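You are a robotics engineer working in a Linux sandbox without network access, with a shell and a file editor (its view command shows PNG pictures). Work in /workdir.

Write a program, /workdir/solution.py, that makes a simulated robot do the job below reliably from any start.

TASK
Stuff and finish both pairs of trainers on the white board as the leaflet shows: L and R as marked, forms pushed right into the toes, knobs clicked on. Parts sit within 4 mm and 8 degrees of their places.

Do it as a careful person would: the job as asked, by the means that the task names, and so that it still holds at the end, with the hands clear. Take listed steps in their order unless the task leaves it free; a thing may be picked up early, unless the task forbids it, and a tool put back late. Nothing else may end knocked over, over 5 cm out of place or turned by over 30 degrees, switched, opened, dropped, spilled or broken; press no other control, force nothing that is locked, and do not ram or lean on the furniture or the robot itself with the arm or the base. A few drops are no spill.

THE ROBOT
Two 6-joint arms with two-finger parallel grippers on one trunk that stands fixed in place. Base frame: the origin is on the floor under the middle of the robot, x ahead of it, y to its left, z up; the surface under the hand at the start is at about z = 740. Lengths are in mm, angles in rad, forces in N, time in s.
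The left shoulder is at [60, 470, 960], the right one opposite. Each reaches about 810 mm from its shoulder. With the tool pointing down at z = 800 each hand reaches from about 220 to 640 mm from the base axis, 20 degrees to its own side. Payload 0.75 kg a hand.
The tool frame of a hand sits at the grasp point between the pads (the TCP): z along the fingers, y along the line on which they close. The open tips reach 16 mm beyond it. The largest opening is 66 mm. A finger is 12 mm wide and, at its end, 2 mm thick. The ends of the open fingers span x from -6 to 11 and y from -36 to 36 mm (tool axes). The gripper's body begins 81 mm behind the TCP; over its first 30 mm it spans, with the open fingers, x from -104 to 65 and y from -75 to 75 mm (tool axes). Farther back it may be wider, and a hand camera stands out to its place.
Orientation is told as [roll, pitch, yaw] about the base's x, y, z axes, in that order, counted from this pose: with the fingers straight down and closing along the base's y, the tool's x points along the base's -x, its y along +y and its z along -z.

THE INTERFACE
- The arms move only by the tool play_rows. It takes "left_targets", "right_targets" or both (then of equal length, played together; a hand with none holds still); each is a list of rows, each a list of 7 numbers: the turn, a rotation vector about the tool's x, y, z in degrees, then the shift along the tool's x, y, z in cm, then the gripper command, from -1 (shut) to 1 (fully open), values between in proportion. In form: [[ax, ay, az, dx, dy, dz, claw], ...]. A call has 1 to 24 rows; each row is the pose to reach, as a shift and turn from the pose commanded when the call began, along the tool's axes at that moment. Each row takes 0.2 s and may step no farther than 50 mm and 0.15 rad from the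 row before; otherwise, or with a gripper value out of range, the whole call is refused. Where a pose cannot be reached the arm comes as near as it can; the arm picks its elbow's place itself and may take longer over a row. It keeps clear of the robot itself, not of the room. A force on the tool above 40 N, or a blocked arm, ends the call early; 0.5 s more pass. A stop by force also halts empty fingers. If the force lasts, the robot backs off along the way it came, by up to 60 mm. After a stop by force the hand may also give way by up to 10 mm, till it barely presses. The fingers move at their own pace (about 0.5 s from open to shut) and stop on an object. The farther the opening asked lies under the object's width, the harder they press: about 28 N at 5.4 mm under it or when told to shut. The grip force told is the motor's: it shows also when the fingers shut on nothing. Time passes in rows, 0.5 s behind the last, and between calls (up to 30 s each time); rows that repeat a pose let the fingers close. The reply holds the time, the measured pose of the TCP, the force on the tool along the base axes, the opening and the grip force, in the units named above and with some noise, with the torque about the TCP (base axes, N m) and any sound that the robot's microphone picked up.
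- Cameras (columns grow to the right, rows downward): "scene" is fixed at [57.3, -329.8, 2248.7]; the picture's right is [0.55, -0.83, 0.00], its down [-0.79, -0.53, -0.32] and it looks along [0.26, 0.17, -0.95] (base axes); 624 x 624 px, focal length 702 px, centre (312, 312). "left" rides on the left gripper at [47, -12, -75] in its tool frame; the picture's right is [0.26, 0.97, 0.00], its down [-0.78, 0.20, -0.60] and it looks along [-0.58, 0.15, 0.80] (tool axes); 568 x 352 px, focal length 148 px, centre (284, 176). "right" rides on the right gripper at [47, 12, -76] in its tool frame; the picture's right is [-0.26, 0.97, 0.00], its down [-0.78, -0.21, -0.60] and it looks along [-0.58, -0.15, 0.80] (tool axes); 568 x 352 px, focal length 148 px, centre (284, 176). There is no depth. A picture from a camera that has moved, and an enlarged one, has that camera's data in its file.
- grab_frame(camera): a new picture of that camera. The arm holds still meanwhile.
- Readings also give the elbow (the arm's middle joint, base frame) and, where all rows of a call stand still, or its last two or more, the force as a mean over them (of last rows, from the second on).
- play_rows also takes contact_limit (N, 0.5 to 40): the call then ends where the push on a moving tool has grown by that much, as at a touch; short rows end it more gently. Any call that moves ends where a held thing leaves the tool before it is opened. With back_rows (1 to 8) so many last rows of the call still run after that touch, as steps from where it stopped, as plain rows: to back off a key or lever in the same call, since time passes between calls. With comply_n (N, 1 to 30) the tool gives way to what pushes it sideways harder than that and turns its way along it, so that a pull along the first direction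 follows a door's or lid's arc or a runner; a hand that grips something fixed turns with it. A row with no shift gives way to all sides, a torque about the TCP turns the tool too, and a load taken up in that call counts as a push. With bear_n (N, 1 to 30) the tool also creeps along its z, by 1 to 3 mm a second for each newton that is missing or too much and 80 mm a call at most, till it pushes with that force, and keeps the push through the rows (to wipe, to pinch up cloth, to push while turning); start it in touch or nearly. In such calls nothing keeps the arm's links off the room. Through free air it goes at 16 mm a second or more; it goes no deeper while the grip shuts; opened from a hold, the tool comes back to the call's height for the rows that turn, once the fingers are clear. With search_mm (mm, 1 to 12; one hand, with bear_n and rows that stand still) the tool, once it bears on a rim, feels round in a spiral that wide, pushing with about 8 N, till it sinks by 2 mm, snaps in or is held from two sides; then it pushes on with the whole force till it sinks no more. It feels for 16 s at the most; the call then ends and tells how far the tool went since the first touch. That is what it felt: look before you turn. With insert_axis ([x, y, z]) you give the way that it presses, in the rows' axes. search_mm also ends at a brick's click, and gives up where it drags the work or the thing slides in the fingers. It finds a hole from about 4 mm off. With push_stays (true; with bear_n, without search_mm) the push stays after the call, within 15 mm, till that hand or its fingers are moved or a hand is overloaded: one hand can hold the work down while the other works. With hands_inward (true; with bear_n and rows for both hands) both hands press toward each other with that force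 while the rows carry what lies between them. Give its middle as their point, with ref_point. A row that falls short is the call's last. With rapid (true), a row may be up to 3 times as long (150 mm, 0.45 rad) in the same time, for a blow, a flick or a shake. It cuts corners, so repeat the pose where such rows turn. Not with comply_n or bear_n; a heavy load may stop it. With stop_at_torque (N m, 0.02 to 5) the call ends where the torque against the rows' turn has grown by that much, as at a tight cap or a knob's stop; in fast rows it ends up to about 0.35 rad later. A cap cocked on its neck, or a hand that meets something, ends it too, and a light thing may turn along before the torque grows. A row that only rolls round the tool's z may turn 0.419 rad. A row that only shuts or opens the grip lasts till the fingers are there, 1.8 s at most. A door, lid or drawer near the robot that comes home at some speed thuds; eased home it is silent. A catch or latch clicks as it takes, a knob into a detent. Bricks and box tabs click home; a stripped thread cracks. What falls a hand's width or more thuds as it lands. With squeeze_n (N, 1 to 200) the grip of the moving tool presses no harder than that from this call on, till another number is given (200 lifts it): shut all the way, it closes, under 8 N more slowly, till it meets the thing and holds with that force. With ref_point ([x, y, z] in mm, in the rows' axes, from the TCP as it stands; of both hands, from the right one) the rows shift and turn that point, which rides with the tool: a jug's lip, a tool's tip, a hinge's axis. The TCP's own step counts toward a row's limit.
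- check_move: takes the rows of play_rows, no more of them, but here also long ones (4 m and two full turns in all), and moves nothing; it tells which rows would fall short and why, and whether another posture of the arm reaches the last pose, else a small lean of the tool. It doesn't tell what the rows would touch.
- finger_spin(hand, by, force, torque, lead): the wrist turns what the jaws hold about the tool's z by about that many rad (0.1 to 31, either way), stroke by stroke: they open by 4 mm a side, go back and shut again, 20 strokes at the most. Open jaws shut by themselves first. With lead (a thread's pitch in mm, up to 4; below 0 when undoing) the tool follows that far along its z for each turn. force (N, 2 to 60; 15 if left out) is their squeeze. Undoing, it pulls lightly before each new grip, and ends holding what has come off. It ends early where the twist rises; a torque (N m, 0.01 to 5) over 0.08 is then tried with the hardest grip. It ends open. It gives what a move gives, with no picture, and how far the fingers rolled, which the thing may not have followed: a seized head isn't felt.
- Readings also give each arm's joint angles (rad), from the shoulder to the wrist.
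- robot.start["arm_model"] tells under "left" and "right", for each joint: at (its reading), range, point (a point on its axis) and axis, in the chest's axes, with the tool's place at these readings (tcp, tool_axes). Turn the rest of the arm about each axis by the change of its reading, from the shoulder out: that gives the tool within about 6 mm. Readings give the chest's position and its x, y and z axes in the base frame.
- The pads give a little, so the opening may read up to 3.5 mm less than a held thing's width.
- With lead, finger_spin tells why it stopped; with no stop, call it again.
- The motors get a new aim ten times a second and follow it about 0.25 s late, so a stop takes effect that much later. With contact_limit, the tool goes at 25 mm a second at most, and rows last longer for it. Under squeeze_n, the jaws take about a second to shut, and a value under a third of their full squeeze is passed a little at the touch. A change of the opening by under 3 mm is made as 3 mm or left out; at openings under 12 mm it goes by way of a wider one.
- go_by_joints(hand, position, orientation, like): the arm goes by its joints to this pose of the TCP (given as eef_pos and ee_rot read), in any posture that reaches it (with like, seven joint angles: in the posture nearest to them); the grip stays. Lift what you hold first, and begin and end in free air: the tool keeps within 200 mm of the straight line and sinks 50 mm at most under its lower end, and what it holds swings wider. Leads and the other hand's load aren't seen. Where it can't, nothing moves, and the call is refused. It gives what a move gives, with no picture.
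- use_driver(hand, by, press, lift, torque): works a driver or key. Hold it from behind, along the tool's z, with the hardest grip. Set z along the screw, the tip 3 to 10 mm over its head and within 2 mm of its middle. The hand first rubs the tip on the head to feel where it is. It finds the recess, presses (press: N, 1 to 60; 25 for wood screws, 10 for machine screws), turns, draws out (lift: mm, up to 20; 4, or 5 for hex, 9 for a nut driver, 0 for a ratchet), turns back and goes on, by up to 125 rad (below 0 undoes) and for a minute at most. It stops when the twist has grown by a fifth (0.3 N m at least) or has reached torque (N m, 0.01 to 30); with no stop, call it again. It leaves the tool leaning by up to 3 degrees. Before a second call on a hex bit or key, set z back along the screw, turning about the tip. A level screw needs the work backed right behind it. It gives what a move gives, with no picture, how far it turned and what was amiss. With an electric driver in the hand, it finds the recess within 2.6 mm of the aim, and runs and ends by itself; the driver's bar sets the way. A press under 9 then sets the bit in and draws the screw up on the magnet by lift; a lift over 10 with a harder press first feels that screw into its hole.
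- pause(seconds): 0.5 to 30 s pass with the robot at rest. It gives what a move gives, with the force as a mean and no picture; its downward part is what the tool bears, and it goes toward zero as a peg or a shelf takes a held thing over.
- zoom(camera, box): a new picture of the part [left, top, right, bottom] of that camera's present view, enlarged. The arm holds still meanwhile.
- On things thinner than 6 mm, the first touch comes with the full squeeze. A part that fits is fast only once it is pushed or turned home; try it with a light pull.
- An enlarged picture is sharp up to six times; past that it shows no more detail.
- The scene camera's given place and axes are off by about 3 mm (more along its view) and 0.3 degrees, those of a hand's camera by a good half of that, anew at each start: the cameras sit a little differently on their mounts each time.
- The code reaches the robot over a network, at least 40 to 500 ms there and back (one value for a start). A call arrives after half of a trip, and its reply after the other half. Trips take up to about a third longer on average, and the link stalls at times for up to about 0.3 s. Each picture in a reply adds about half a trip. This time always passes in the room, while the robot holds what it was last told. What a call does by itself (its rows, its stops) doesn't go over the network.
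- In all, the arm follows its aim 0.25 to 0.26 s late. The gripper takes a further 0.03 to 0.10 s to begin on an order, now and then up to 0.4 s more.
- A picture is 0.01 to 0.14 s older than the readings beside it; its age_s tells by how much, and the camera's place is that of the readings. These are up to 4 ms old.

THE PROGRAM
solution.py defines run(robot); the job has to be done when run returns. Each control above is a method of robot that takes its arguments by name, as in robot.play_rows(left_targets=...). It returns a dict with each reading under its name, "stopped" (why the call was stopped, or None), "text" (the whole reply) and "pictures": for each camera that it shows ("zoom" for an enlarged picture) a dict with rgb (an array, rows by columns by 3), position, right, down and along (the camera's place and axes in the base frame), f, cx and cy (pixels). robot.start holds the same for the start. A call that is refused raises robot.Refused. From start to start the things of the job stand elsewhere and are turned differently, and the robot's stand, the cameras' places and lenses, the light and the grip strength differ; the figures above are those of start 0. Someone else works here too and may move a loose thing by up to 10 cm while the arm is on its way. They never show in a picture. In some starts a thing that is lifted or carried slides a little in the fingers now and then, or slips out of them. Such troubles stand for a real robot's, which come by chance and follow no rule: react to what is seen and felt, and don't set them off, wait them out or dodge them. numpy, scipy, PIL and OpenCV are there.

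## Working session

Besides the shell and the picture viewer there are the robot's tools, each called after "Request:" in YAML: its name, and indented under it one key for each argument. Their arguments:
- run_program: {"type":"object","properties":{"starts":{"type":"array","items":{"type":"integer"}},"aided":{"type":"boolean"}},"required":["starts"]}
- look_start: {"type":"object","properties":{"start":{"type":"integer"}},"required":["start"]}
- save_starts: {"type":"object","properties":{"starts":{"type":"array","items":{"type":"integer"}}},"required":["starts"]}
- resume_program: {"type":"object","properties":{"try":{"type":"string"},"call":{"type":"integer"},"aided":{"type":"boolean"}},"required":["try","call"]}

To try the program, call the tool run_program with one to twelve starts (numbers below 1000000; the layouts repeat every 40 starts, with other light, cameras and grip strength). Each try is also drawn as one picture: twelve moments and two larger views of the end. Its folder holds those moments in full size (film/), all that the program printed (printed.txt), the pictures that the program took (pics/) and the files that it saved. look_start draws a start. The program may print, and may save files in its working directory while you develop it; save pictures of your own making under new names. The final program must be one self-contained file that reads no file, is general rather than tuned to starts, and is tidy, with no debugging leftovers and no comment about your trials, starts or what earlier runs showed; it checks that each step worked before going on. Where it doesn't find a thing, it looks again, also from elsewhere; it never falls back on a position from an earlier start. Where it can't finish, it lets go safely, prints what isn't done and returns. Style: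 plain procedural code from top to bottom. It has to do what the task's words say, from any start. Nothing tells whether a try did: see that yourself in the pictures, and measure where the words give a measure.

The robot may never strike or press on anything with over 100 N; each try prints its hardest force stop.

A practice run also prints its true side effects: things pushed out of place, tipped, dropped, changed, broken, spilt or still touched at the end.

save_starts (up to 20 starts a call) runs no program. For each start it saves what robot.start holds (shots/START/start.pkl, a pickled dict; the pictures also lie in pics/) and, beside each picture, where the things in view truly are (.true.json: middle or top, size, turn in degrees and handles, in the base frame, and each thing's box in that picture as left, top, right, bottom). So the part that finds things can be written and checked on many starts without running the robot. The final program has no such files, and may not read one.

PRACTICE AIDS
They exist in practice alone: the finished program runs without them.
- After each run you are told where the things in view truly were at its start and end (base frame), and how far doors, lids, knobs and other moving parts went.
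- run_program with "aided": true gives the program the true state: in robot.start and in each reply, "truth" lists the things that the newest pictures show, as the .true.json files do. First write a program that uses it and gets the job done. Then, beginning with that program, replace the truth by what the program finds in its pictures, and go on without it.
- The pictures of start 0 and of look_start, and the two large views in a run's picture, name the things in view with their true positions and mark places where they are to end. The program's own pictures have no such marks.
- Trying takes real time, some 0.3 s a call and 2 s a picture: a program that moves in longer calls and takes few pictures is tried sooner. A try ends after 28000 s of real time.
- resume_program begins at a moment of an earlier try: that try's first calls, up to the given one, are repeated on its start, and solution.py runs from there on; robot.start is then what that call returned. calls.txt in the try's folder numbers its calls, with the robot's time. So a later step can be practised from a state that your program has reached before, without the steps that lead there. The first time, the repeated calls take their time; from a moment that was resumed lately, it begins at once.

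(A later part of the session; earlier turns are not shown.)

```bash
cd /workdir && cat src/2_arm.py src/7_go.py
```

```text
# ---------------------------------------------------------------- true hand poses
# Each arm's errors are 18 numbers: joint offsets, the base's pose and the camera's seat.

ERROR_SIZE = np.r_[np.array([1.0, 0.6, 0.6, 2.5, 2.5, 2.5]) * DEG,
                   np.full(3, 0.25 * DEG), np.full(3, 6.0), np.full(3, 0.15 * DEG), np.full(3, 2.0)]


def true_tool(hand, q, errors=None):
    e = S.arm[hand].errors if errors is None else errors
    return nudge(e[6:12], shoulder(hand)) @ forward(hand, q + e[:6])


def true_seat(hand, errors=None):
    e = S.arm[hand].errors if errors is None else errors
    return nudge(e[12:], S.arm[hand].seat[:3, 3]) @ S.arm[hand].seat


def joints_for(hand, T):
    """The joint readings at which the hand truly has pose T."""
    e = S.arm[hand].errors
    return inverse(hand, inv(nudge(e[6:12], shoulder(hand))) @ T) - e[:6]


def take_readings(reply):
    for hand, arm in S.arm.items():
        R = Rotation.from_euler("xyz", reply[hand + "_ee_rot"]).as_matrix() @ DOWN
        arm.read = pose(R, reply[hand + "_eef_pos"])
        rounded, exact = np.delete(reply[hand + "_joint angles"], 2), inverse(hand, arm.read)
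        arm.q = exact if abs(exact - rounded).max() < 0.01 else rounded
        arm.width = reply[hand + "_gripper_width"]
    S.snapped |= "snap" in reply["text"] or "click" in reply["text"]


def where(hand):
    return true_tool(hand, S.arm[hand].q)


def fit_errors(hand):
    """Fit the arm's errors to every sighting of the board."""
    arm = S.arm[hand]

    def misfit(x):
        e = x * ERROR_SIZE
        seat = true_seat(hand, e)
        out = [x]
        for q, seen, weight in arm.sightings:
            C = true_tool(hand, q, e) @ seat
            out.append(weight @ np.r_[rotvec(C @ inv(seen)), C[:3, 3] - seen[:3, 3]])
        return np.concatenate(out)

    arm.errors = least_squares(misfit, arm.errors / ERROR_SIZE, loss="soft_l1", f_scale=2, max_nfev=12).x * ERROR_SIZE


# ---------------------------------------------------------------- moving
# A joint stops short of its command by its friction and the arm's weight, so every row leads it by that much.

LEVER = np.array([650, 650, 450, 150, 200, 20])
SIX = np.arange(6)


def leads(hand, q):
    """How far each joint's command has to be ahead of it, for a falling and for a rising angle."""
    upper, fore = (ry(q[1]) @ UPPER)[0] / 300, np.sin(q[1] + q[2])
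    out = (rz(-SIDE[hand] * q[0]) @ forward(hand, q)[:3, 2])[0]
    load = S.arm[hand].load * np.array([upper + fore + 0.7 * out, fore + 0.7 * out])
    return np.array([[-2.6, -9.6 - 28 * upper - 16.3 * fore - 4.8 * out - 2.5 * load[0],
                      -4.3 - 11.2 * fore - 3 * out - 2.5 * load[1], -2.9, -3.9, -1.9],
                     [2.8, 0.5 - 7.5 * upper - 0.5 * load[0], -1.7 + 2.3 * fore + 3 * out - 0.5 * load[1],
                      2.2, 4.7, 3.3]]) / 1000


def lose_commands():
    """After a stop, both arms are commanded to where they stand, which is known only roughly."""
    for arm in S.arm.values():
        arm.aim, arm.command, arm.lost = arm.q, arm.read, True


def play(hand, commands, **options):
    """Play commanded joint angles as rows."""
    arm = S.arm[hand]
    poses, last = [], arm.command
    for q in commands:
        T = forward(hand, q)
        n = int(max(apart(T, last) / 49, norm(rotvec(inv(last) @ T)) / 0.147)) + 1
        poses += [between(last, T, (i + 1) / n) for i in range(n)]
        last = T
    for i in range(0, len(poses), 24):
        steps = [inv(arm.command) @ T for T in poses[i:i + 24]]
        rows = [np.r_[rotvec(D) / DEG, D[:3, 3] / 10, arm.claw].tolist() for D in steps]
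        reply = S.robot.play_rows(**{hand + "_targets": rows}, **options)
        take_readings(reply)
        if reply["stopped"] or "out of reach" in reply["text"]:
            lose_commands()
            raise Trouble("the %s arm was stopped: %s" % (hand, reply["stopped"] or "out of reach"))
        arm.command = poses[i:i + 24][-1]
    arm.aim = commands[-1]


def follow(hand, path, **options):
    """Move through joint angles, leading each joint by its friction."""
    arm = S.arm[hand]
    lead, turned, commands = np.clip(arm.aim - arm.q, *leads(hand, arm.q)), arm.q.copy(), []
    for q in path:
        going = abs(q - turned) * LEVER > 0.35
        lead = np.where(going, leads(hand, q)[(q > turned).astype(int), SIX], lead)
        turned = np.where(going, q, turned)
        commands.append(turned + lead)
    play(hand, commands + commands[-1:], **options)


def glide(hand, *poses, step=12.0):
    """Move the hand along straight lines through the poses."""
    line = [where(hand)]
    for B in poses:
        A = line[-1]
        n = int(max(apart(A, B) / step, norm(rotvec(inv(A) @ B)) / min(0.11, step / 150))) + 1
        line += [between(A, B, (i + 1) / n) for i in range(n)]
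    path = joints_for(hand, np.array(line))
    if not allowed(path[1:], 0.02).all() or abs(np.diff(path, axis=0)).max() > 0.6:
        raise Trouble("a pose is out of the %s arm's reach" % hand)
    follow(hand, np.clip(path[1:], LOW, HIGH))


def press(hand, *poses, step):
    """Glide where the hand is meant to meet something. The caller checks how far it got."""
    try:
        glide(hand, *poses, step=step)
    except Trouble as trouble:
        print("While pressing,", trouble)


def settle(hand, T, within=1.5, tries=4):
    """Work off what is left between the hand and pose T, in free air."""
    trim = np.zeros(3)
    for i in range(tries):
        miss = T[:3, 3] - where(hand)[:3, 3]
        if norm(miss) < within:
            break
        trim += 0.5 * np.clip(miss, -4, 4) * (i > 0)
        glide(hand, shift(*trim) @ T)


def set_claw(hand, width, **options):
    """Open or shut the fingers to a width, the arm keeping still."""
    arm = S.arm[hand]
    arm.claw = float(np.clip(width / 33 - 1, -1, 1))
    play(hand, [arm.aim] * 3, **options)


def jump(hand, q):
    """Go by the joints in free air, which also makes the commanded pose known again."""
    arm = S.arm[hand]
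    aim = q + leads(hand, q)[(q > arm.q).astype(int), SIX]
    T = forward(hand, aim)
    reply = S.robot.go_by_joints(hand=hand, position=T[:3, 3].tolist(), like=np.insert(aim, 2, 0).tolist(),
                                 orientation=Rotation.from_matrix(T[:3, :3] @ DOWN).as_euler("xyz").tolist())
    take_readings(reply)
    arm.aim, arm.command, arm.lost = aim, T, False
    if reply["stopped"]:
        lose_commands()


def start_arms(robot):
    S.robot, S.snapped = robot, False
    S.arm = {hand: SimpleNamespace(errors=np.zeros(18), load=0.0, claw=1.0, sightings=[], leg=None)
             for hand in SIDE}
    take_readings(robot.start)
    for hand, arm in S.arm.items():
        arm.seat = inv(arm.read) @ camera_pose(robot.start["pictures"][hand])
    lose_commands()


# ---------------------------------------------------------------- going about

def park_angles(hand):
    return inverse(hand, tool([130, -720 * SIDE[hand], 1020], -1.3 * SIDE[hand]))


def travel(hand, end):
    """Go to a posture by a clear route. An empty hand keeps above all that might lie on the table."""
    arm, leg = S.arm[hand], S.arm[hand].leg
    if leg is None:
        path = route(hand, arm.q, end, room_without(floor=100), 66)
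    else:
        path = route(hand, arm.q, end, room_without(leg.thing), leg.grips.widths[1],
                     apply(inv(leg.grip), SOLID[leg.thing.kind][::7]), leg.thing.kind == "shoe")
    if path is None:
        raise Trouble("the %s hand has no clear way" % hand)
    follow(hand, path)
    if arm.lost:
        jump(hand, end)


def park(*hands):
    for hand in hands:
        if abs(S.arm[hand].q - park_angles(hand)).max() > 0.1:
            travel(hand, park_angles(hand))


def reach(hand, T, opening=None):
    """Bring a hand to a pose in free air, with the other one out of the way. The fingers widen only there."""
    arm = S.arm[hand]
    park(*SIDE.keys() - {hand})
    if opening is not None:
        arm.claw = min(arm.claw, opening / 33 - 1)
    travel(hand, joints_for(hand, T))
    if opening is not None and arm.claw < opening / 33 - 1:
        set_claw(hand, opening)


def calibrate(hand):
    """Learn the arm's errors by looking at the empty board from several postures."""
    arm, middle = S.arm[hand], apply(S.board, [-30, -40 * SIDE[hand], TOP])
    way, room = bearing(hand, middle), room_without(floor=100)
    for aside, lean, roll in np.array([(0, 35, 0), (55, 35, -10), (0, 12, 70), (-55, 35, 10), (-35, 45, -50), (30, 45, 70),
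                                       (0, 15, -30), (-30, 25, 0), (30, 25, 0), (0, 20, 30), (-70, 25, 0), (70, 25, 0)]) * DEG:
        T = tool(middle, way + aside, lean, roll) @ shift(z=-165 / np.cos(lean) ** 0.7)
        T = shift(*-max(norm(wrist(hand, T)) - 580, 0) * np.array([np.cos(way), np.sin(way), 0])) @ T
        if len(arm.sightings) < 7 and np.isfinite(strain(hand, T[None])) and hand_clearance(room, hand, T, 66) >= 15:
            reach(hand, T)
            view = look(hand, box_corners(S.board, (-130, -205, 0), (130, 205, 20)))
            sight_board(hand, view, (0.14, 0.07, 0.04, 0.03, 0)[min(len(arm.sightings), 4)])
    if len(arm.sightings) < 4:
        raise Trouble("the %s camera does not find the board" % hand)


# ---------------------------------------------------------------- keeping track of things

def all_found():
    return not any(lacking(kind) for kind in ("shoe", "form", "knob", "ring", "card"))


def lose(thing):
    """Give up the known place of a thing."""
    forget(thing)
    S.missed_at = thing.pose[:3, 3]


def go_to_look(poses, costs=0.0):
    """Bring the open hand that gets there best to one of the poses. Gives that hand, or None."""
    room = room_without(floor=100)
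    costs = costs + np.array([strain(hand, poses[None]) + crowding(hand_clearance(room, hand, poses, 66) - 5) for hand in SIDE])
    if not np.isfinite(costs.min()):
        return None
    side, k = np.unravel_index(costs.argmin(), costs.shape)
    reach(list(SIDE)[side], poses[k], 66)
    return list(SIDE)[side]


def look_from_above(spot):
    """A view of the table around a spot, or None."""
    hand = go_to_look(flat(*spot[:2], np.arange(24) * np.pi / 12) @ tool((-130, 0, 230), 0.0, -10 * DEG))
    return hand and look(hand, box_corners(flat(*spot[:2]), (-120, -120, 0), (120, 120, 40)))


def survey():
    """Find what is lacking: in the scene camera's view, then from above where that view is hidden or it was missed."""
    clear_hands()
    view = look_over_table()
    for thing in [t for t in S.things if t.kind == "shoe" or not t.placed]:
        fit = refine([view], thing, thing.pose)
        if fit.shown > 30 and fit.share < 0.35:
            lose(thing)
    find_loose(view)
    spots = apply(S.board, grid((-170, -30, 90), np.arange(-520, 521, 130), [0]))
    seen = [in_view(view, *pixels(view, spot + block((-60, -60, 5), (60, 60, 5), 15))).mean() for spot in spots]
    far = 0.003 * spots[:, 0] if S.missed_at is None else 0.01 * norm(spots - S.missed_at)
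    for spot in spots[np.argsort(seen + far)]:
        view = None if all_found() else look_from_above(spot)
        if view is not None:
            find_loose(view)


def sight(hand, thing, radius=7):
    """Measure a thing anew with the hand's camera. Tells whether it was there."""
    region = box_corners(thing.pose, (-10, -25, 55), (85, 25, 75)) if thing.kind == "shoe" else solid_of(thing)
    view = look(hand, np.vstack([region + 15, region - 15]))
    leg = S.arm[hand].leg
    if leg is not None:
        hide(view, apply(where(hand) @ inv(leg.grip), SOLID[leg.thing.kind] * 1.05))
    return locate(view, thing, radius) or locate(view, thing, 18)


def confirm(hand, thing):
    if not sight(hand, thing):
        lose(thing)
        raise Trouble("the %s is not where it was" % name_of(thing))


# ---------------------------------------------------------------- picking up and setting down

def go_over(leg):
    """Hover over the thing and check where it is."""
    reach(leg.hand, shift(z=HOVER) @ leg.thing.pose @ leg.grip, leg.grips.opening)
    confirm(leg.hand, leg.thing)


def holds(leg):
    return leg.grips.widths[0] < S.arm[leg.hand].width < leg.grips.widths[1]


def check_hold(leg):
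    if not holds(leg):
        raise Trouble("the %s is not held well" % name_of(leg.thing))


def measure_grip(leg):
    """Correct the grip by how the held thing shows in the hand's camera."""
    hand, thing = leg.hand, leg.thing
    T = where(hand) @ inv(leg.grip)
    view = look(hand, apply(T, np.vstack([SOLID[thing.kind] + 12, SOLID[thing.kind] - 12])))
    fit = align([view], lambda view, T: edges_of(thing, view, T), T, [0.06] * 3 + [3] * 3, (16, 11, 8, 5, 4, 3), view.hand[:3, 3])
    if fits(fit):
        leg.origin, leg.grip = leg.origin @ inv(T) @ fit.pose, inv(fit.pose) @ view.hand


def come_down(hand, T):
    glide(hand, shift(z=12) @ T)
    settle(hand, shift(z=12) @ T)
    glide(hand, T, step=5)


def take(leg, lift=HOVER):
    """Grip the thing that the hand hovers over and lift it."""
    hand, thing, arm = leg.hand, leg.thing, S.arm[leg.hand]
    T = thing.pose @ leg.grip
    come_down(hand, T)
    settle(hand, T, 2.2, 3)
    miss = (inv(T) @ where(hand))[:3, 3]
    if norm(miss) > 5:
        raise Trouble("something keeps the hand from the %s" % name_of(thing))
    leg.grip, leg.origin, arm.leg = leg.grip @ shift(miss[0], 0, miss[2]), thing.pose, leg
    set_claw(hand, 0)
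    if not holds(leg):
        let_go(leg, thing.pose, shift(z=HOVER) @ thing.pose)
        raise Trouble("the fingers miss the %s" % name_of(thing))
    arm.load = float(thing.kind == "shoe")
    glide(hand, shift(z=min(lift, 20)) @ T, step=6)
    glide(hand, shift(z=lift) @ T)
    check_hold(leg)


def fetch(leg):
    """Pick the thing up and carry it to the start of its path."""
    take(leg)
    reach(leg.hand, leg.path[0] @ leg.grip)
    check_hold(leg)


def let_go(leg, T, away):
    """Open the fingers on the thing at pose T and withdraw to where it would have the pose away."""
    hand, arm = leg.hand, S.arm[leg.hand]
    leg.thing.pose, arm.leg, arm.load = T, None, 0.0
    set_claw(hand, leg.grips.parting)
    for _ in range(4):
        if arm.width < leg.grips.parting - 3:
            # The fingers have spread against something and would take it along.
            set_claw(hand, leg.grips.widths[0])
            glide(hand, shift(z=4) @ where(hand))
            set_claw(hand, leg.grips.parting)
    glide(hand, away @ leg.grip, step=9)


def set_down(leg, T):
    come_down(leg.hand, T @ leg.grip)
    S.arm[leg.hand].load = 0.0
    settle(leg.hand, T @ leg.grip, 1.0, 3)
    let_go(leg, T, shift(z=HOVER) @ T)


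def advance(leg):
    """Do one leg. Tells whether the thing now hangs over its goal."""
    if leg is None:
        raise Trouble("no grip and no way are free")
    go_over(leg)
    fetch(leg)
    if not leg.last:
        set_down(leg, leg.path[-1])
    return leg.last


def shift_to(thing, places, grips=None):
    """Do one leg toward one of the places on the table. Tells whether the thing has been set down there."""
    leg = plan(thing, places, grips=grips) if places else None
    if advance(leg):
        set_down(leg, leg.path[-1])
        confirm(leg.hand, thing)
    return leg.last


def seek(leg, end, depth):
    """Lower the held thing by depth to its end pose, trying around where it snags. Gives the hand's pose there or None."""
    hand, angle = leg.hand, np.arange(19) * 2.4
    for aside in shift(*(1.5 * np.sqrt(np.arange(19)) * [np.cos(angle), np.sin(angle)])):
        T = aside @ end @ leg.grip
        if holds(leg) and allowed(joints_for(hand, np.array([shift(z=depth) @ T, T])), 0.01).all():
            glide(hand, shift(z=depth) @ T, step=8)
            settle(hand, shift(z=depth) @ T, 1.0)
            press(hand, shift(z=-1.5) @ T, step=3)
            if holds(leg) and where(hand)[2, 3] < T[2, 3] + 3:
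                return T
    return None


def lower_into(leg, end, rim):
    """Lower the held thing from just over a rim to its end pose. Gives the hand's pose there."""
    T = seek(leg, end, rim + 4 - apply(end, SOLID[leg.thing.kind])[:, 2].min())
    if T is None:
        raise Trouble("the %s does not go in" % name_of(leg.thing))
    return T


def put_back(leg):
    """Return the held thing to where it was taken."""
    over = shift(z=HOVER) @ leg.origin
    reach(leg.hand, over @ leg.grip)
    if leg.thing.kind == "card" and seek(leg, leg.origin, 19) is not None:
        let_go(leg, leg.origin, over)
    else:
        set_down(leg, leg.origin)


def clear_hands():
    """Leave nothing in the hands and take them out of the way."""
    for arm in S.arm.values():
        if arm.leg is not None and arm.width > 4:
            put_back(arm.leg)
        elif arm.leg is not None:
            lose(arm.leg.thing)
            arm.leg, arm.load = None, 0.0
    park(*SIDE)
    return True
```

```bash
cd /workdir && cat src/6_plan.py src/5_room.py
```

```text
# ---------------------------------------------------------------- grips
# A grip is the hand's pose in the frame of the thing.

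HOVER = 55.0
TABLE_EDGE = -232.0


def pinch(x, z, toward, lean):
    """Fingers closing level about an upright axis at x, with their lowest corner at height z."""
    s = np.sin(lean)
    return flat(x, 0, toward, z) @ shift(10 * s, 0, 5 * abs(s)) @ tool((0, 0, 0), 0.0, lean) @ inv(TIP)


def grip_set(poses, costs, widths, opening, parting=None, finishing=None):
    """Grips with their costs, the widths that the fingers may read, and their opening before and after.

    Only the first few (finishing) can bring the thing to its goal.
    """
    return SimpleNamespace(poses=poses, costs=costs, widths=widths, opening=opening, parting=parting or opening,
                           finishing=finishing or len(poses))


def grips_of(thing):
    if thing.kind == "form":
        lean, roll = grid((40, 47, 54), (0, 180)).T
        from_behind = tool((6.5, 0, 8), 0.0, lean * DEG, roll * DEG) @ inv(TIP)
        upright = pinch(4, 4, *grid((0, 180), (0, 20)).T * DEG)
        costs = np.r_[(lean - 40) / 14 + roll / 180, np.full(len(upright), 0.2)]
        return grip_set(np.r_[from_behind, upright], costs, (49, 59), 66, finishing=len(from_behind))
    if thing.kind == "card":
        face, lean, skew = grid((0, 180), (25, *range(32, 61, 4)), (0, -6, 6, -12, 12, -17, 17, -21, 21)).T * DEG
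        s = np.sin(skew)
        poses = pose(rz(face) @ ry(-lean) @ rx(skew) @ DOWN, (0, 0, 71.5)) @ shift(-2, -4 * s, 25 * abs(s) - 11)
        return grip_set(poses, (lean - 0.7) ** 2 + (6 / np.tan(lean) ** 2 + 8) * skew ** 2, (43, 55), 66, 58)
    toward, lean = grid(np.arange(0, 360, 15), (-35, -20, 0, 12, 24, 30, 35, 40, 46, 54)).T * DEG
    costs = 2 * (lean - 0.2) ** 2
    if thing.kind == "ring":
        return grip_set(pinch(0, 8, toward, lean), costs, (22.5, 28.5), 35, 30)
    if thing.kind == "knob":
        return grip_set(pinch(0, 1.5, toward, lean), costs, (22.5, 28.5), 35)
    if thing.knob:
        return grip_set(pinch(POST[0], KNOB_ON + 0.5, toward, lean), costs, (22.5, 28.5), 35)
    return grip_set(pinch(POST[0], 68, toward, lean), costs, (16, 22.5), 33)


def stand_grips():
    """Grips on the card's stand, the fingers reaching down on both sides of the card."""
    toward, lean = grid((90, 270), (-20, -10, 0, 12, 24, 35)).T * DEG
    return grip_set(pinch(0, 2, toward, lean), 2 * lean ** 2, (10, 18), 34)


# ---------------------------------------------------------------- places
# A place is the path of a thing's poses from free air to where it is let go, and what using it costs.

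def place(path, cost=0.0):
    return SimpleNamespace(path=np.array(path), cost=cost)


def from_over(T, cost=0.0, height=HOVER):
    return place([shift(z=height) @ T, T], cost)


def bay_pose(bay):
    return S.board @ flat(3.3, BAY_Y[bay], 0.0, BAY_FLOOR)


def form_places(shoe):
    """Nose down into the collar, then forward under the tongue; rolled if the arm needs that to reach."""
    x, z, pitch = np.array([(-68, 125, 45), (-68, 92, 45), (-58, 78, 45), (-45, 72, 40), (-35, 71, 35), (-15, 73, 35)]).T
    return [place(shoe.pose @ shift(x, -14 * roll, z + 12 * abs(roll)) @ pose(rx(roll) @ ry(pitch * DEG)), 8 * abs(roll))
            for roll in np.array([0, -7, 7]) * DEG]


def knob_places(shoe):
    return [from_over(shoe.pose @ flat(POST[0], 0, yaw, KNOB_ON), height=30) for yaw in np.arange(24) * np.pi / 12]


def ring_places(colour):
    """Down the peg, or only part of the way where the hand has no room."""
    return [from_over(S.board @ flat(*PEGS[colour], yaw, z), (z - 18) / 10, 54 - z)
            for z, yaw in grid((18, 26, 31), np.arange(24) * np.pi / 12)]


def card_places():
    """Into the slot; where the arm falls short of that, tipped and leaning back with one corner in first."""
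    tips = np.array([4, 7, 10, 12, 14, 16])
    places = []
    for face, tip, back in grid((0, 180), np.r_[0, tips, -tips], range(0, 22, 3)):
        T = card_in_mouth(tip, back) @ pose(rz(face * DEG))
        rise = TABLE + SLOT_TOP + 16 - apply(T, SOLID["card"])[:, 2].min()
        places.append(from_over(T, (abs(tip) / 7.5) ** 3 + (back / 11) ** 3 + 0.05 * (abs(tip) + back), rise))
    return places


def stand_poses(card, T):
    """Free poses on the table for the card in its stand, too near to pose T to be out of place."""
    turn, x, y = grid((0, -23, 23), (0, -14, 14), (-36, 36)).T
    poses = flat(T[0, 3] + x, T[1, 3] + y, heading(T) + turn * DEG, TABLE + CARD_IN_STAND)
    footprint = apply_each(poses, STAND[::5])
    free = room_without(card)[cells_of(footprint)][..., 3].max(1) < TABLE + 1
    return poses[free & (apply(inv(S.board), footprint)[..., 0].min(1) > TABLE_EDGE)]


def resting_places(thing, room, goal):
    """Free places where a thing can be set down to be taken anew, none of them its goal."""
    if thing.kind == "card":
        return []
    turns = np.arange(0, 360, 30) if thing.kind in ("shoe", "form") else [0]
    spots = [(*spot, 0) for spot in grid((-203, -185, -167, -130, -90, -45, 10, 65, 120), np.arange(-550, 551, 50), turns)]
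    if thing.kind == "shoe":
        spots += list(grid([3.3], BAY_Y, (0, 180), [BAY_FLOOR]))
        spots += list(grid((-35, 0, 35), BAY_Y, (60, 90, 120, -60, -90, -120), [BOARD_TOP]))
    x, y, yaw, z = np.array(spots).T
    on_board = flat(x, y, yaw * DEG, z)
    poses, points = S.board @ on_board, SOLID[thing.kind][::11]
    footprint = apply_each(on_board, points)
    free = room[cells_of(apply_each(poses, points))][..., 4].max(1) < TABLE + 1 + BOARD_TOP * (z > 0)
    free &= (footprint[..., 0].min(1) > TABLE_EDGE) & (abs(footprint[..., 1]).max(1) < 590)
    free &= (apart(poses, goal) > 20) | (abs(wrap(heading(poses) - heading(goal))) > 0.5)
    return [from_over(T, apart(T, thing.pose) / 600 + 0.5 * (T[2, 3] > TABLE + 12)) for T in poses[free]]


# ---------------------------------------------------------------- planning

REGRIP = 3.0


def strain(hand, paths):
    """What it costs an arm to follow paths (along the first axis): more near its limits, endless beyond them."""
    q = joints_for(hand, paths)
    slack = np.minimum(q - LOW - [0, 0, 0.06, 0, 0.08, 0], HIGH - q - [0.04, 0.008, 0.04, 0.04, 0.04, 0.04]).min(0)
    cost = np.sum([1, 3, 3, 1, 2, 1] * np.clip(1 - slack / [0.1, 0.16, 0.4, 0.2, 0.25, 0.2], 0, 1) ** 2, -1)
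    return np.where((slack > 0).all(-1) & (np.ptp(q, axis=0) < 1.2).all(-1), cost, np.inf)


def crowding(gap):
    return np.where(gap < -0.1, np.inf, np.clip(10 - gap, 0, 10) ** 2 / 20 + 8 * (gap < 2.4))


def path_costs(hand, room, paths, opening):
    costs = strain(hand, paths)
    k = np.flatnonzero(np.isfinite(costs))
    costs[k] += crowding(hand_clearance(room, hand, paths[:, k], opening).min(0))
    return costs


def cheapest_legs(costs, ends):
    """The cheapest way from place 0 to a place with a finite end cost, as its cost and up to four (from, to, hold)."""
    to_go, steps = ends, []
    for _ in range(4):
        onward = costs + to_go[:, None]
        through = costs + onward.min(0) + REGRIP
        hold, better = through.argmin(1), through.min(1) < to_go
        steps.append((better, hold, onward.argmin(0)[hold]))
        to_go = np.minimum(to_go, through.min(1))
    legs, here = [], 0
    for better, hold, to in steps[::-1]:
        if better[here]:
            legs.append((here, to[here], hold[here]))
            here = to[here]
    return to_go[0], legs


def plan(thing, goals, host=None, grips=None):
    """The first leg of the best way to get a thing to one of its goals, or None.

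    A hold is a hand with a grip. The host is the thing that it goes into, which the fingers may come close to.
    """
    grips, room = grips or grips_of(thing), room_without(thing)
    inner_room = room if host is None else room_without(thing, host)
    hands = np.repeat(list(SIDE), len(grips.costs))
    held, cargo = np.tile(grips.poses, (2, 1, 1)), SOLID[thing.kind][::7]
    places, costs, checked = [], [], set()

    def add(more):
        for spot in more:
            paths = spot.path[:, None] @ grips.poses
            places.append(spot)
            costs.append(np.concatenate([strain(hand, paths) + (grips.costs + spot.cost) / 2 for hand in SIDE]))

    def check(i):
        checked.add(i)
        around, opening = (inner_room, grips.parting) if 0 < i <= len(goals) else (room, grips.opening)
        for hand in SIDE:
            k = np.flatnonzero(np.isfinite(costs[i]) & (hands == hand))
            gaps = hand_clearance(around, hand, places[i].path[1:, None] @ held[k], opening)
            costs[i][k] += crowding(gaps.min(0))

    def way(a, b, k):
        ends = [joints_for(hands[k], places[i].path[0] @ held[k]) for i in (a, b)]
        return route(hands[k], *ends, room, grips.widths[1], apply(inv(held[k]), cargo), thing.kind == "shoe")

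    def best():
        for _ in range(300):
            ends = np.array([spot.cost / 2 if 0 < i <= len(goals) else np.inf for i, spot in enumerate(places)])
            cost, legs = cheapest_legs(np.array(costs), ends)
            fresh = {i for leg in legs for i in leg[:2]} - checked
            for i in fresh:
                check(i)
            if not fresh:
                blocked = [leg for leg in legs if way(*leg) is None]
                if not blocked:
                    return cost, legs
                costs[blocked[0][1]][blocked[0][2]] = np.inf
        return np.inf, []

    add([from_over(thing.pose), *goals])
    for cost in costs[1:]:
        cost.reshape(2, -1)[:, grips.finishing:] = np.inf
    cost, legs = best()
    if cost > 2 * REGRIP:
        add(resting_places(thing, room, goals[0].path[-1]))
        cost, legs = best()
    if not legs:
        return None
    _, to, k = legs[0]
    return SimpleNamespace(thing=thing, cost=cost, hand=str(hands[k]), grip=held[k], grips=grips, path=places[to].path,
                           origin=thing.pose, last=len(legs) == 1)


def card_cost(card, T):
    """What it would cost the arms to bring the card from pose T into the slot."""
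    now, card.pose = card.pose, T
    leg = plan(card, card_places())
    card.pose = now
    return np.inf if leg is None else leg.cost


def plan_nudge(card):
    """The cost, the hand and its poses that best push the card upright where it leans back in the slot."""
    x, y, _ = apply(inv(S.board) @ card.pose, [0, 0, 66])
    short, toward, lean = grid(range(3, 14, 2), (25, 30, 35, 40), (48, 52, 56)).T
    room, found = room_without(card), []
    for hand, side in SIDE.items():
        fingers = tool((0, y - 18 * side, 88), side * toward * DEG, lean * DEG) @ inv(TIP)
        paths = S.board @ np.array([shift(x - 14, 0, 45) @ fingers, shift(x - 14, 0, 8) @ fingers, shift(SLOT - short) @ fingers])
        costs = path_costs(hand, room, paths, 0) + short
        found.append((costs.min(), hand, paths[:, costs.argmin()]))
    return min(found, key=lambda f: f[0])


# Paths of the shut fingertips in a shoe: x, y toward the little toe, z and forward lean in degrees.
# A stroke presses on the form and drags it. The push goes in behind it and lifts the tongue as it follows.
# Both bear toward the little toe, whose wall guides the form to the middle.
STROKES = [((-55, 0, 125, lean), (-59, 0, 58, lean), (-59, 0, 41, lean), (-30, 1, 45, lean), (-35, 0, 64, lean + 5),
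            (-56, 0, 40, lean), (-49, 0, 37, lean + 3), (-42, 1, 36, 15), (-34, 2, 36, 18), (-27, 3, 36, 20)) for lean in (10, 1)]
PUSH = ((-44, 0, 90, 20), (-44, 0, 60, 20), (-44, 0, 41, 20), (-27, 1, 39, 20), (-32, 0, 39, 20), (-32, 0, 25, 18),
        (-21.5, 0, 24, 22), (-18, 0.5, 28, 26), (-14, 1, 33, 30), (-10.5, 1.5, 38, 34), (-7.5, 2, 42, 37),
        (-11, 1, 44, 37), (-8, 2, 42.5, 38), (-11, 0, 44, 37), (-35, 0, 48, 22))
FORM_HOME, FORM_AHEAD = 46.0, 54.5


def finger_path(side, steps, aside, yaw):
    """The hand's poses in a shoe for a path of the fingertips, leaning aside and turned about the collar."""
    x, y, z, lean = np.array(steps, float).T
    turned = shift(x - 12, y * OUTWARD[side], 56) @ pose(rz(yaw) @ rx(aside)) @ shift(12, 0, (z - 56) / np.cos(aside))
    return turned @ tool((0, 0, 0), 0.0, lean * DEG, np.pi) @ inv(TIP)


def plan_fingers(shoe, choices):
    """The cost, the hand and its poses in the shoe that best follow one of the paths."""
    ways = grid(range(len(choices)), np.arange(-24, 25, 6) * DEG, np.arange(-21, 22, 7) * DEG)
    paths = np.stack([finger_path(shoe.side, choices[int(i)], aside, yaw) for i, aside, yaw in ways], 1)
    room, found = room_without(shoe), []
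    for hand in SIDE:
        costs = path_costs(hand, room, shoe.pose @ paths, 0) + ways[:, 0] + 20 * ways[:, 1] ** 2 + 15 * ways[:, 2] ** 2
        found.append((costs.min(), hand, paths[:, costs.argmin()]))
    return min(found, key=lambda f: f[0])


def stuffing_cost(shoe, T):
    """What it would cost the arms to stuff a shoe that stood at pose T; endless if the fingers must lean far aside.

    The bays are served from the left, so the forms on that side have to be used up first.
    """
    forms = [form for form in known("form") if form.pose[1, 3] > S.board[1, 3]] or known("form")
    now, shoe.pose = shoe.pose, T
    fingers = plan_fingers(shoe, STROKES)[0] + plan_fingers(shoe, [PUSH])[0]
    legs = [plan(form, form_places(shoe), shoe) for form in forms if fingers < 4]
    shoe.pose = now
    return 4 * fingers + min([leg.cost for leg in legs if leg is not None], default=np.inf)


def work_places(shoe):
    """Free places beside the board, the toe against its edge, for a shoe that cannot be stuffed in its bay."""
    x, side = grid((-60, -20, 20, 60), (-1, 1)).T
    poses, body = S.board @ flat(x, 313 * side, -side * np.pi / 2, 0), SOLID["shoe"][::11]
    free = room_without(shoe)[cells_of(apply_each(poses, body[body[:, 0] < 95]))][..., 4].max(1) < TABLE + 1
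    return [from_over(T, stuffing_cost(shoe, T)) for T in poses[free]]


# ---------------------------------------------------------------- keeping clear
# The room is a map of heights. Widened by each radius, it tells how far a point is from everything.

CELL, MAP_CORNER, MAP_SHAPE = 2.5, np.array([-100.0, -900.0]), (440, 720)
RADII = np.array([0, 2.5, 5, 7.5, 10, 15, 20], np.float32)


def shell(low, high, step=10.0):
    points = block(low, high, step)
    return points[((points == low) | (points == high)).any(1)]


def hand_shape(hand, opening):
    """Points on the fingers, their rail, the two cameras and the wrist, in the tool frame."""
    fingers = [(x, side * (opening / 2 + y), 16 - s) for s in range(0, 90, 6) for side in (-1, 1)
               for x in np.linspace(max(-3 - 0.47 * s, -28), min(7 + 0.38 * s, 33), 2 + s // 12)
               for y in (0, min(2 + 0.45 * s, 32))]
    y = 12 * SIDE[hand]
    return np.vstack([fingers, shell((-25, -80, -99), (28, 80, -73)), shell((-112, -25, -138), (-55, 25, -95)),
                      shell((38, y - 12, -95), (65, y + 12, -70)), shell((-35, -35, -220), (22, 35, -99), 14)])


def bare_room():
    """The heights of the table, the board, the leaflet, the benches beside and the robot's stand."""
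    cells = MAP_CORNER + CELL * grid(*map(np.arange, MAP_SHAPE))
    x, y = (apply(inv(S.board), np.c_[cells, np.zeros(len(cells))])[:, :2]).T
    from_base = np.hypot(cells[:, 0] - 60, abs(cells[:, 1]) - 470)
    layers = [BOARD_TOP * ((abs(x) < 129) & (abs(y) < 203)), SLOT_TOP * ((abs(x - SLOT) < 8) & (abs(y) < 31)),
              PEG_TOP * (np.hypot(x - PEGS["black"][0], abs(y) - PEGS["black"][1]) < 5),
              np.clip(2.1 * (x - 135), 0, 290) * (abs(y) < 320), 100 * (abs(y) > 680), 600 * (x > 400),
              (PLATE[1] - TABLE) * (cells[:, 0] < PLATE[0]), 120 * (from_base < 110), 230 * (from_base < 70)]
    return TABLE + np.max(layers, axis=0).reshape(MAP_SHAPE).astype(np.float32)


def cells_of(points):
    i = np.clip(((points[..., :2] - MAP_CORNER) / CELL + 0.5).astype(int), 0, np.array(MAP_SHAPE) - 1)
    return i[..., 0], i[..., 1]


def room_without(*left_out, floor=0.0):
    """The widened height maps with all things but some, and nothing lower than floor over the table."""
    heights = np.maximum(S.room, np.float32(TABLE + floor))
    for thing in S.things:
        if all(thing is not other for other in left_out):
            points = solid_of(thing)
            np.maximum.at(heights, cells_of(points), points[:, 2].astype(np.float32))
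    discs = [cv2.getStructuringElement(cv2.MORPH_ELLIPSE, (int(2 * r / CELL) + 1,) * 2) for r in RADII]
    return np.stack([cv2.dilate(heights, disc) for disc in discs], -1)


def clearance(room, poses, points, lift=0.0):
    """How far the points stay from everything at each pose, up to the largest radius."""
    placed = apply_each(poses, points).astype(np.float32)
    over = (placed[..., 2] + np.float32(lift))[..., None] - room[cells_of(placed)]
    return np.minimum(over, RADII).max(-1).min(-1)


def hand_clearance(room, hand, poses, opening):
    """The hand's clearance; the fingertips may come right down to what they reach for."""
    points = hand_shape(hand, opening)
    return clearance(room, poses, points, np.clip(0.2 * (points[:, 2] + 24), 0, 8))


# ---------------------------------------------------------------- routes through free air

def raised_path(hand, start, end, rise, turn):
    """Up by rise, across and down. With a turn the hand keeps its tilt, else the wrist's joints turn evenly."""
    u = np.linspace(-0.25, 1.25, 73)
    t, up = np.clip(u, 0, 1), np.clip(3 - 4 * abs(u - 0.5), 0, 1)
    even = start + t[:, None] * (end - start)
    poses = forward(hand, even)
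    w = wrist(hand, poses)
    longest = max(norm(w).max(), 590)
    w[:, 2] += rise * up
    w *= np.minimum(1, longest / norm(w))[:, None]
    R = poses[:, :3, :3]
    if turn is not None:
        R = rz(turn * t) @ R[0]
        R = Rotation.from_rotvec(t[:, None] * rotvec(poses[-1] @ pose(R[-1].T))).as_matrix() @ R
    path = inverse(hand, pose(R, shoulder(hand) + w + HAND * R[..., 2]))
    return path if turn is not None else np.c_[path[:, :3], even[:, 3:]]


def route(hand, start, end, room, opening, cargo=None, level=False):
    """The lowest clear way between two postures as rows of joint angles, slower near things; or None."""
    turns = [None]
    if level:
        short = heading(forward(hand, end) @ inv(forward(hand, start)))
        turns = [short, short - 2 * np.pi * np.sign(short)]
    for rise in (0, 25, 55, 90, 130, 190):
        for turn in turns:
            path = raised_path(hand, start, end, rise, turn)
            if not allowed(path).all() and allowed(start) or abs(np.diff(path, axis=0)).max() > 0.45:
                continue
            poses = true_tool(hand, path)
            gaps = hand_clearance(room, hand, poses, opening)
            if cargo is not None:
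                gaps = np.minimum(gaps, clearance(room, poses, cargo))
            if gaps[12:-12].min() < 10 or gaps[:12].min() < min(gaps[0], 10) - 3 or gaps[-12:].min() < min(gaps[-1], 10) - 3:
                continue
            pace = np.max([apart(poses[1:], poses[:-1]) / np.clip(2.2 * gaps[1:], 16, 44),
                           norm(rotvec(inv(poses[:-1]) @ poses[1:])) / 0.13, abs(np.diff(path, axis=0)).max(1) / 0.25], 0)
            along = np.r_[0, np.cumsum(pace + 1e-6)]
            return resample(path, along, np.linspace(0, along[-1], int(along[-1]) + 2)[1:])
    return None
```

```bash
cd /workdir && cut -c1-220 runs/069_start92/log.txt | sed -n 1,200p | grep -v END | tail -75; cat runs/069_start92/printed.txt | tail; ls runs/069_start92 | head -20
```

```text
[412]   sight black R shoe True 71/114 (11.9 47.6 8.0 @2.1) moved [ 0.5 -0.2] truth-me [-0.9  1.7  0. ] yaw 0.3 tilt 0/0
[413]   RESULT seen 44.8,-1.9,-0.1 shoe (11.0 49.3 8.0 @2.4) tilt 0 form [44.9 -1.9 35. ] yaw 0 tilt 0
[413]   pushed True -44,2,41 -32,1,26 -22,0,22 -19,-0,27 -15,-1,32 -12,-2,36 -9,-1,41 -11,-1,43 -8,-3,43 -9,-4,43
[413] CHECKPOINT 15 call 413 clock 692.6
[413] STEP 15 seat_shoe (1,) cpu 22
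[413]  leg black R shoe cost 3.2 left 225 to (3.3 50.0 8.0 @0.0) 
[415]   sight black R shoe True 94/125 (10.9 47.6 8.0 @2.7) moved [-1.  0.] truth-me [0.1 1.7 0. ] yaw -0.3 tilt 0/0
[425]   let go dp [-0.6  0.2 -0.3] dr [ 0.2  0.1 -0.1] 20.1
[427]  leg black R shoe cost 3.2 left 215 to (3.3 50.0 8.0 @0.0) 
[429]   sight black R shoe True 112/131 (3.7 50.5 8.0 @1.2) moved [0.4 0.5] truth-me [0.3 1.7 0. ] yaw 0.2 tilt 0/0
[429] CHECKPOINT 16 call 429 clock 715.7
[429] STEP 16 bring_near (2,) cpu 22
[429]   fingers 9.3 left
[429]   fingers 4.0 left
[429]   fingers 0.0 right
[429]   fingers 0.0 right
[429]   fingers 0.0 left
[429]   fingers 0.0 left
[429]   fingers 0.0 right
[429]   fingers 0.0 right
[429]   fingers 0.0 left
[429]   fingers 0.0 left
[429]   fingers 0.0 right
[429]   fingers 0.0 right
[429]   fingers 0.0 left
[429]   fingers 0.0 left
[429]   fingers 0.2 right
[429]   fingers 0.2 right
[429]   fingers 0.2 left
[429]   fingers 0.2 left
[429]  leg orange L shoe cost 8.1 right 29 to (-60.0 -313.0 0.0 @90.0) 
[434]   sight orange L shoe True 68/82 (2.5 -49.2 8.0 @-0.6) moved [ 0.5 -0. ] truth-me [0.1 0.5 0. ] yaw 1.0 tilt 0/0
[445]   held width 18.6 q [ 0.23  0.92  0.99  0.85  1.59 -2.03] truth-me [ 2.6  0.6 -1.5] yaw 0.3 tilt 1/0
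[447]   let go dp [ 0.  -0.6  0.5] dr [-0.6  0.3 -0.1] 18.6
[450]   sight orange L shoe True 72/88 (-60.8 -312.8 -0.0 @89.1) moved [-0.8  0.2] truth-me [ 4.  -0.3  0. ] yaw 1.3 tilt 0/0
[450] CHECKPOINT 17 call 450 clock 761.7
[450] STEP 17 put_form (2,) cpu 29
[450]  leg form cost 3.0 right 0 to (-61.0 -327.8 73.0 @89.1) 
[453]   sight form True 25/41 (-160.5 -433.0 -0.0 @69.2) moved [ 0.3 -1. ] truth-me [2.6 0.3 0. ] yaw 1.1 tilt 0/0
[460]   held width 54.7 q [ 0.4   0.59  1.32 -0.12  1.26 -1.14] truth-me [ 2.7  2.4 -0.1] yaw 1.6 tilt 45/45
[461]   sight orange L shoe False 23/132 (-60.8 -312.8 -0.0 @89.1) moved [0. 0.] truth-me [ 69.  -16.3   0. ] yaw -0.7 tilt 0/0
[463]   let go dp [ 0.7 -0.1 -0.5] dr [ 0.1 -0.2  0.8] 54.7
[466]   AFTER shoe (8.4 -328.7 0.0 @88.4) tilt 0
[466] CHECKPOINT 18 call 466 clock 791.3
[466] STEP 18 drag_form (2,) cpu 30
[466]   fingers 0.0 right
[469]   sight orange L shoe False 11/105 (-60.8 -312.8 -0.0 @89.1) moved [0. 0.] truth-me [ 69.  -16.3   0. ] yaw -0.7 tilt 0/0
[469] Trouble: the orange L shoe is not where it was
[469] RECOVER
[479] survey True (-588.6 -62.2 -740.0 @0.4)  off [ 2.26 -5.25  0.  ]
[479]  leg orange L shoe cost 3.0 right 3 to (-60.8 -312.8 -0.0 @89.1) 
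[482]   sight orange L shoe True 109/146 (5.8 -330.0 -0.0 @87.4) moved [-0.3  0.3] truth-me [2.6 1.3 0. ] yaw 1.0 tilt 0/0
[493]   held width 18.6 q [ 0.46  0.65  1.23  0.17  1.16 -1.19] truth-me [ 3.4  0.9 -0. ] yaw 0.7 tilt 0/0
[501]   let go dp [1.1 1.5 6. ] dr [ 0.5 -0.6  0. ] 18.8
[504]   sight orange L shoe True 99/136 (-47.1 -330.3 19.3 @96.4) moved [ 13.6 -17.5] truth-me [2.5 1.2 0.6] yaw -0.0 tilt 16/16
[505]   dragged  COLLAR shoe (-46.7 -316.0 -11.0 @96.4) tilt 16 form [-49.5  25.6  27. ] yaw 60 tilt 0
[505]  leg orange L shoe cost 3.0 right 3 to (-60.8 -312.8 -0.0 @89.1) 
[507]   sight orange L shoe True 107/146 (-47.6 -330.2 19.3 @96.3) moved [-0.6  0.1] truth-me [2.9 1.1 0.6] yaw 0.1 tilt 16/16
[515]   held width 18.6 q [ 0.46  0.65  1.22  0.17  1.17 -1.17] truth-me [ 1.9 -0.5  1.2] yaw 0.3 tilt 1/0
[522]   let go dp [1.7 0.2 2.8] dr [ 0.5 -0.4 -0.8] 18.6
[525]   sight orange L shoe True 89/138 (-61.3 -329.4 16.5 @85.8) moved [ -0.7 -16.6] truth-me [2.4 1.1 1. ] yaw 1.6 tilt 14/14
[526]   dragged  COLLAR shoe (-61.7 -317.1 -12.0 @87.4) tilt 14 form [-64.3   2.9  28. ] yaw 68 tilt 0
[526]  leg orange L shoe cost 3.0 right 3 to (-60.8 -312.8 -0.0 @89.1) 
[528]   sight orange L shoe True 96/146 (-61.4 -329.8 17.2 @85.7) moved [-0.1 -0.4] truth-me [2.6 1.2 0.3] yaw 1.7 tilt 14/14
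[535]   held width 18.6 q [ 0.46  0.65  1.23  0.17  1.16 -1.17] truth-me [2.5 1.3 0.4] yaw -0.6 tilt 0/0
[543]   let go dp [1.5 1.6 3.7] dr [ 0.6 -0.5 -0.4] 18.6
[546]   sight orange L shoe False 50/146 (-60.8 -312.8 -0.0 @89.1) moved [0. 0.] truth-me [ 4.  -0.3 14. ] yaw -1.7 tilt 13/0
[546] Trouble: the orange L shoe is not where it was
[546] RECOVER
[556] survey True (-588.6 -62.2 -740.0 @0.4)  off [ 2.26 -5.25  0.  ]
[556]  leg orange L shoe cost 3.0 right 3 to (-60.8 -312.8 -0.0 @89.1) 
[558]   sight orange L shoe True 101/146 (-59.9 -325.6 14.7 @87.4) moved [-4.3  0.9] truth-me [3.2 1.6 0.6] yaw -0.0 tilt 13/13
[565]   held width 18.6 q [ 0.46  0.64  1.23  0.17  1.17 -1.17] truth-me [2.4 1.3 0.4] yaw -0.7 tilt 1/0
[573]   let go dp [1.  1.  2.3] dr [ 0.4 -0.3  0.2] 18.6
[576]   sight orange L shoe True 98/139 (-62.0 -326.2 13.5 @86.2) moved [ -1.3 -13.3] truth-me [3.  0.8 0.6] yaw 0.2 tilt 13/12
Trouble: the left arm was stopped: out of reach
Trouble: the orange L shoe is not where it was
Trouble: the orange L shoe is not where it was
calls.txt
ck_01.pkl
ck_02.pkl
ck_03.pkl
ck_04.pkl
ck_05.pkl
ck_06.pkl
ck_07.pkl
ck_08.pkl
ck_09.pkl
ck_10.pkl
ck_11.pkl
ck_12.pkl
ck_13.pkl
ck_14.pkl
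ck_15.pkl
ck_16.pkl
ck_17.pkl
ck_18.pkl
ck_19.pkl
```

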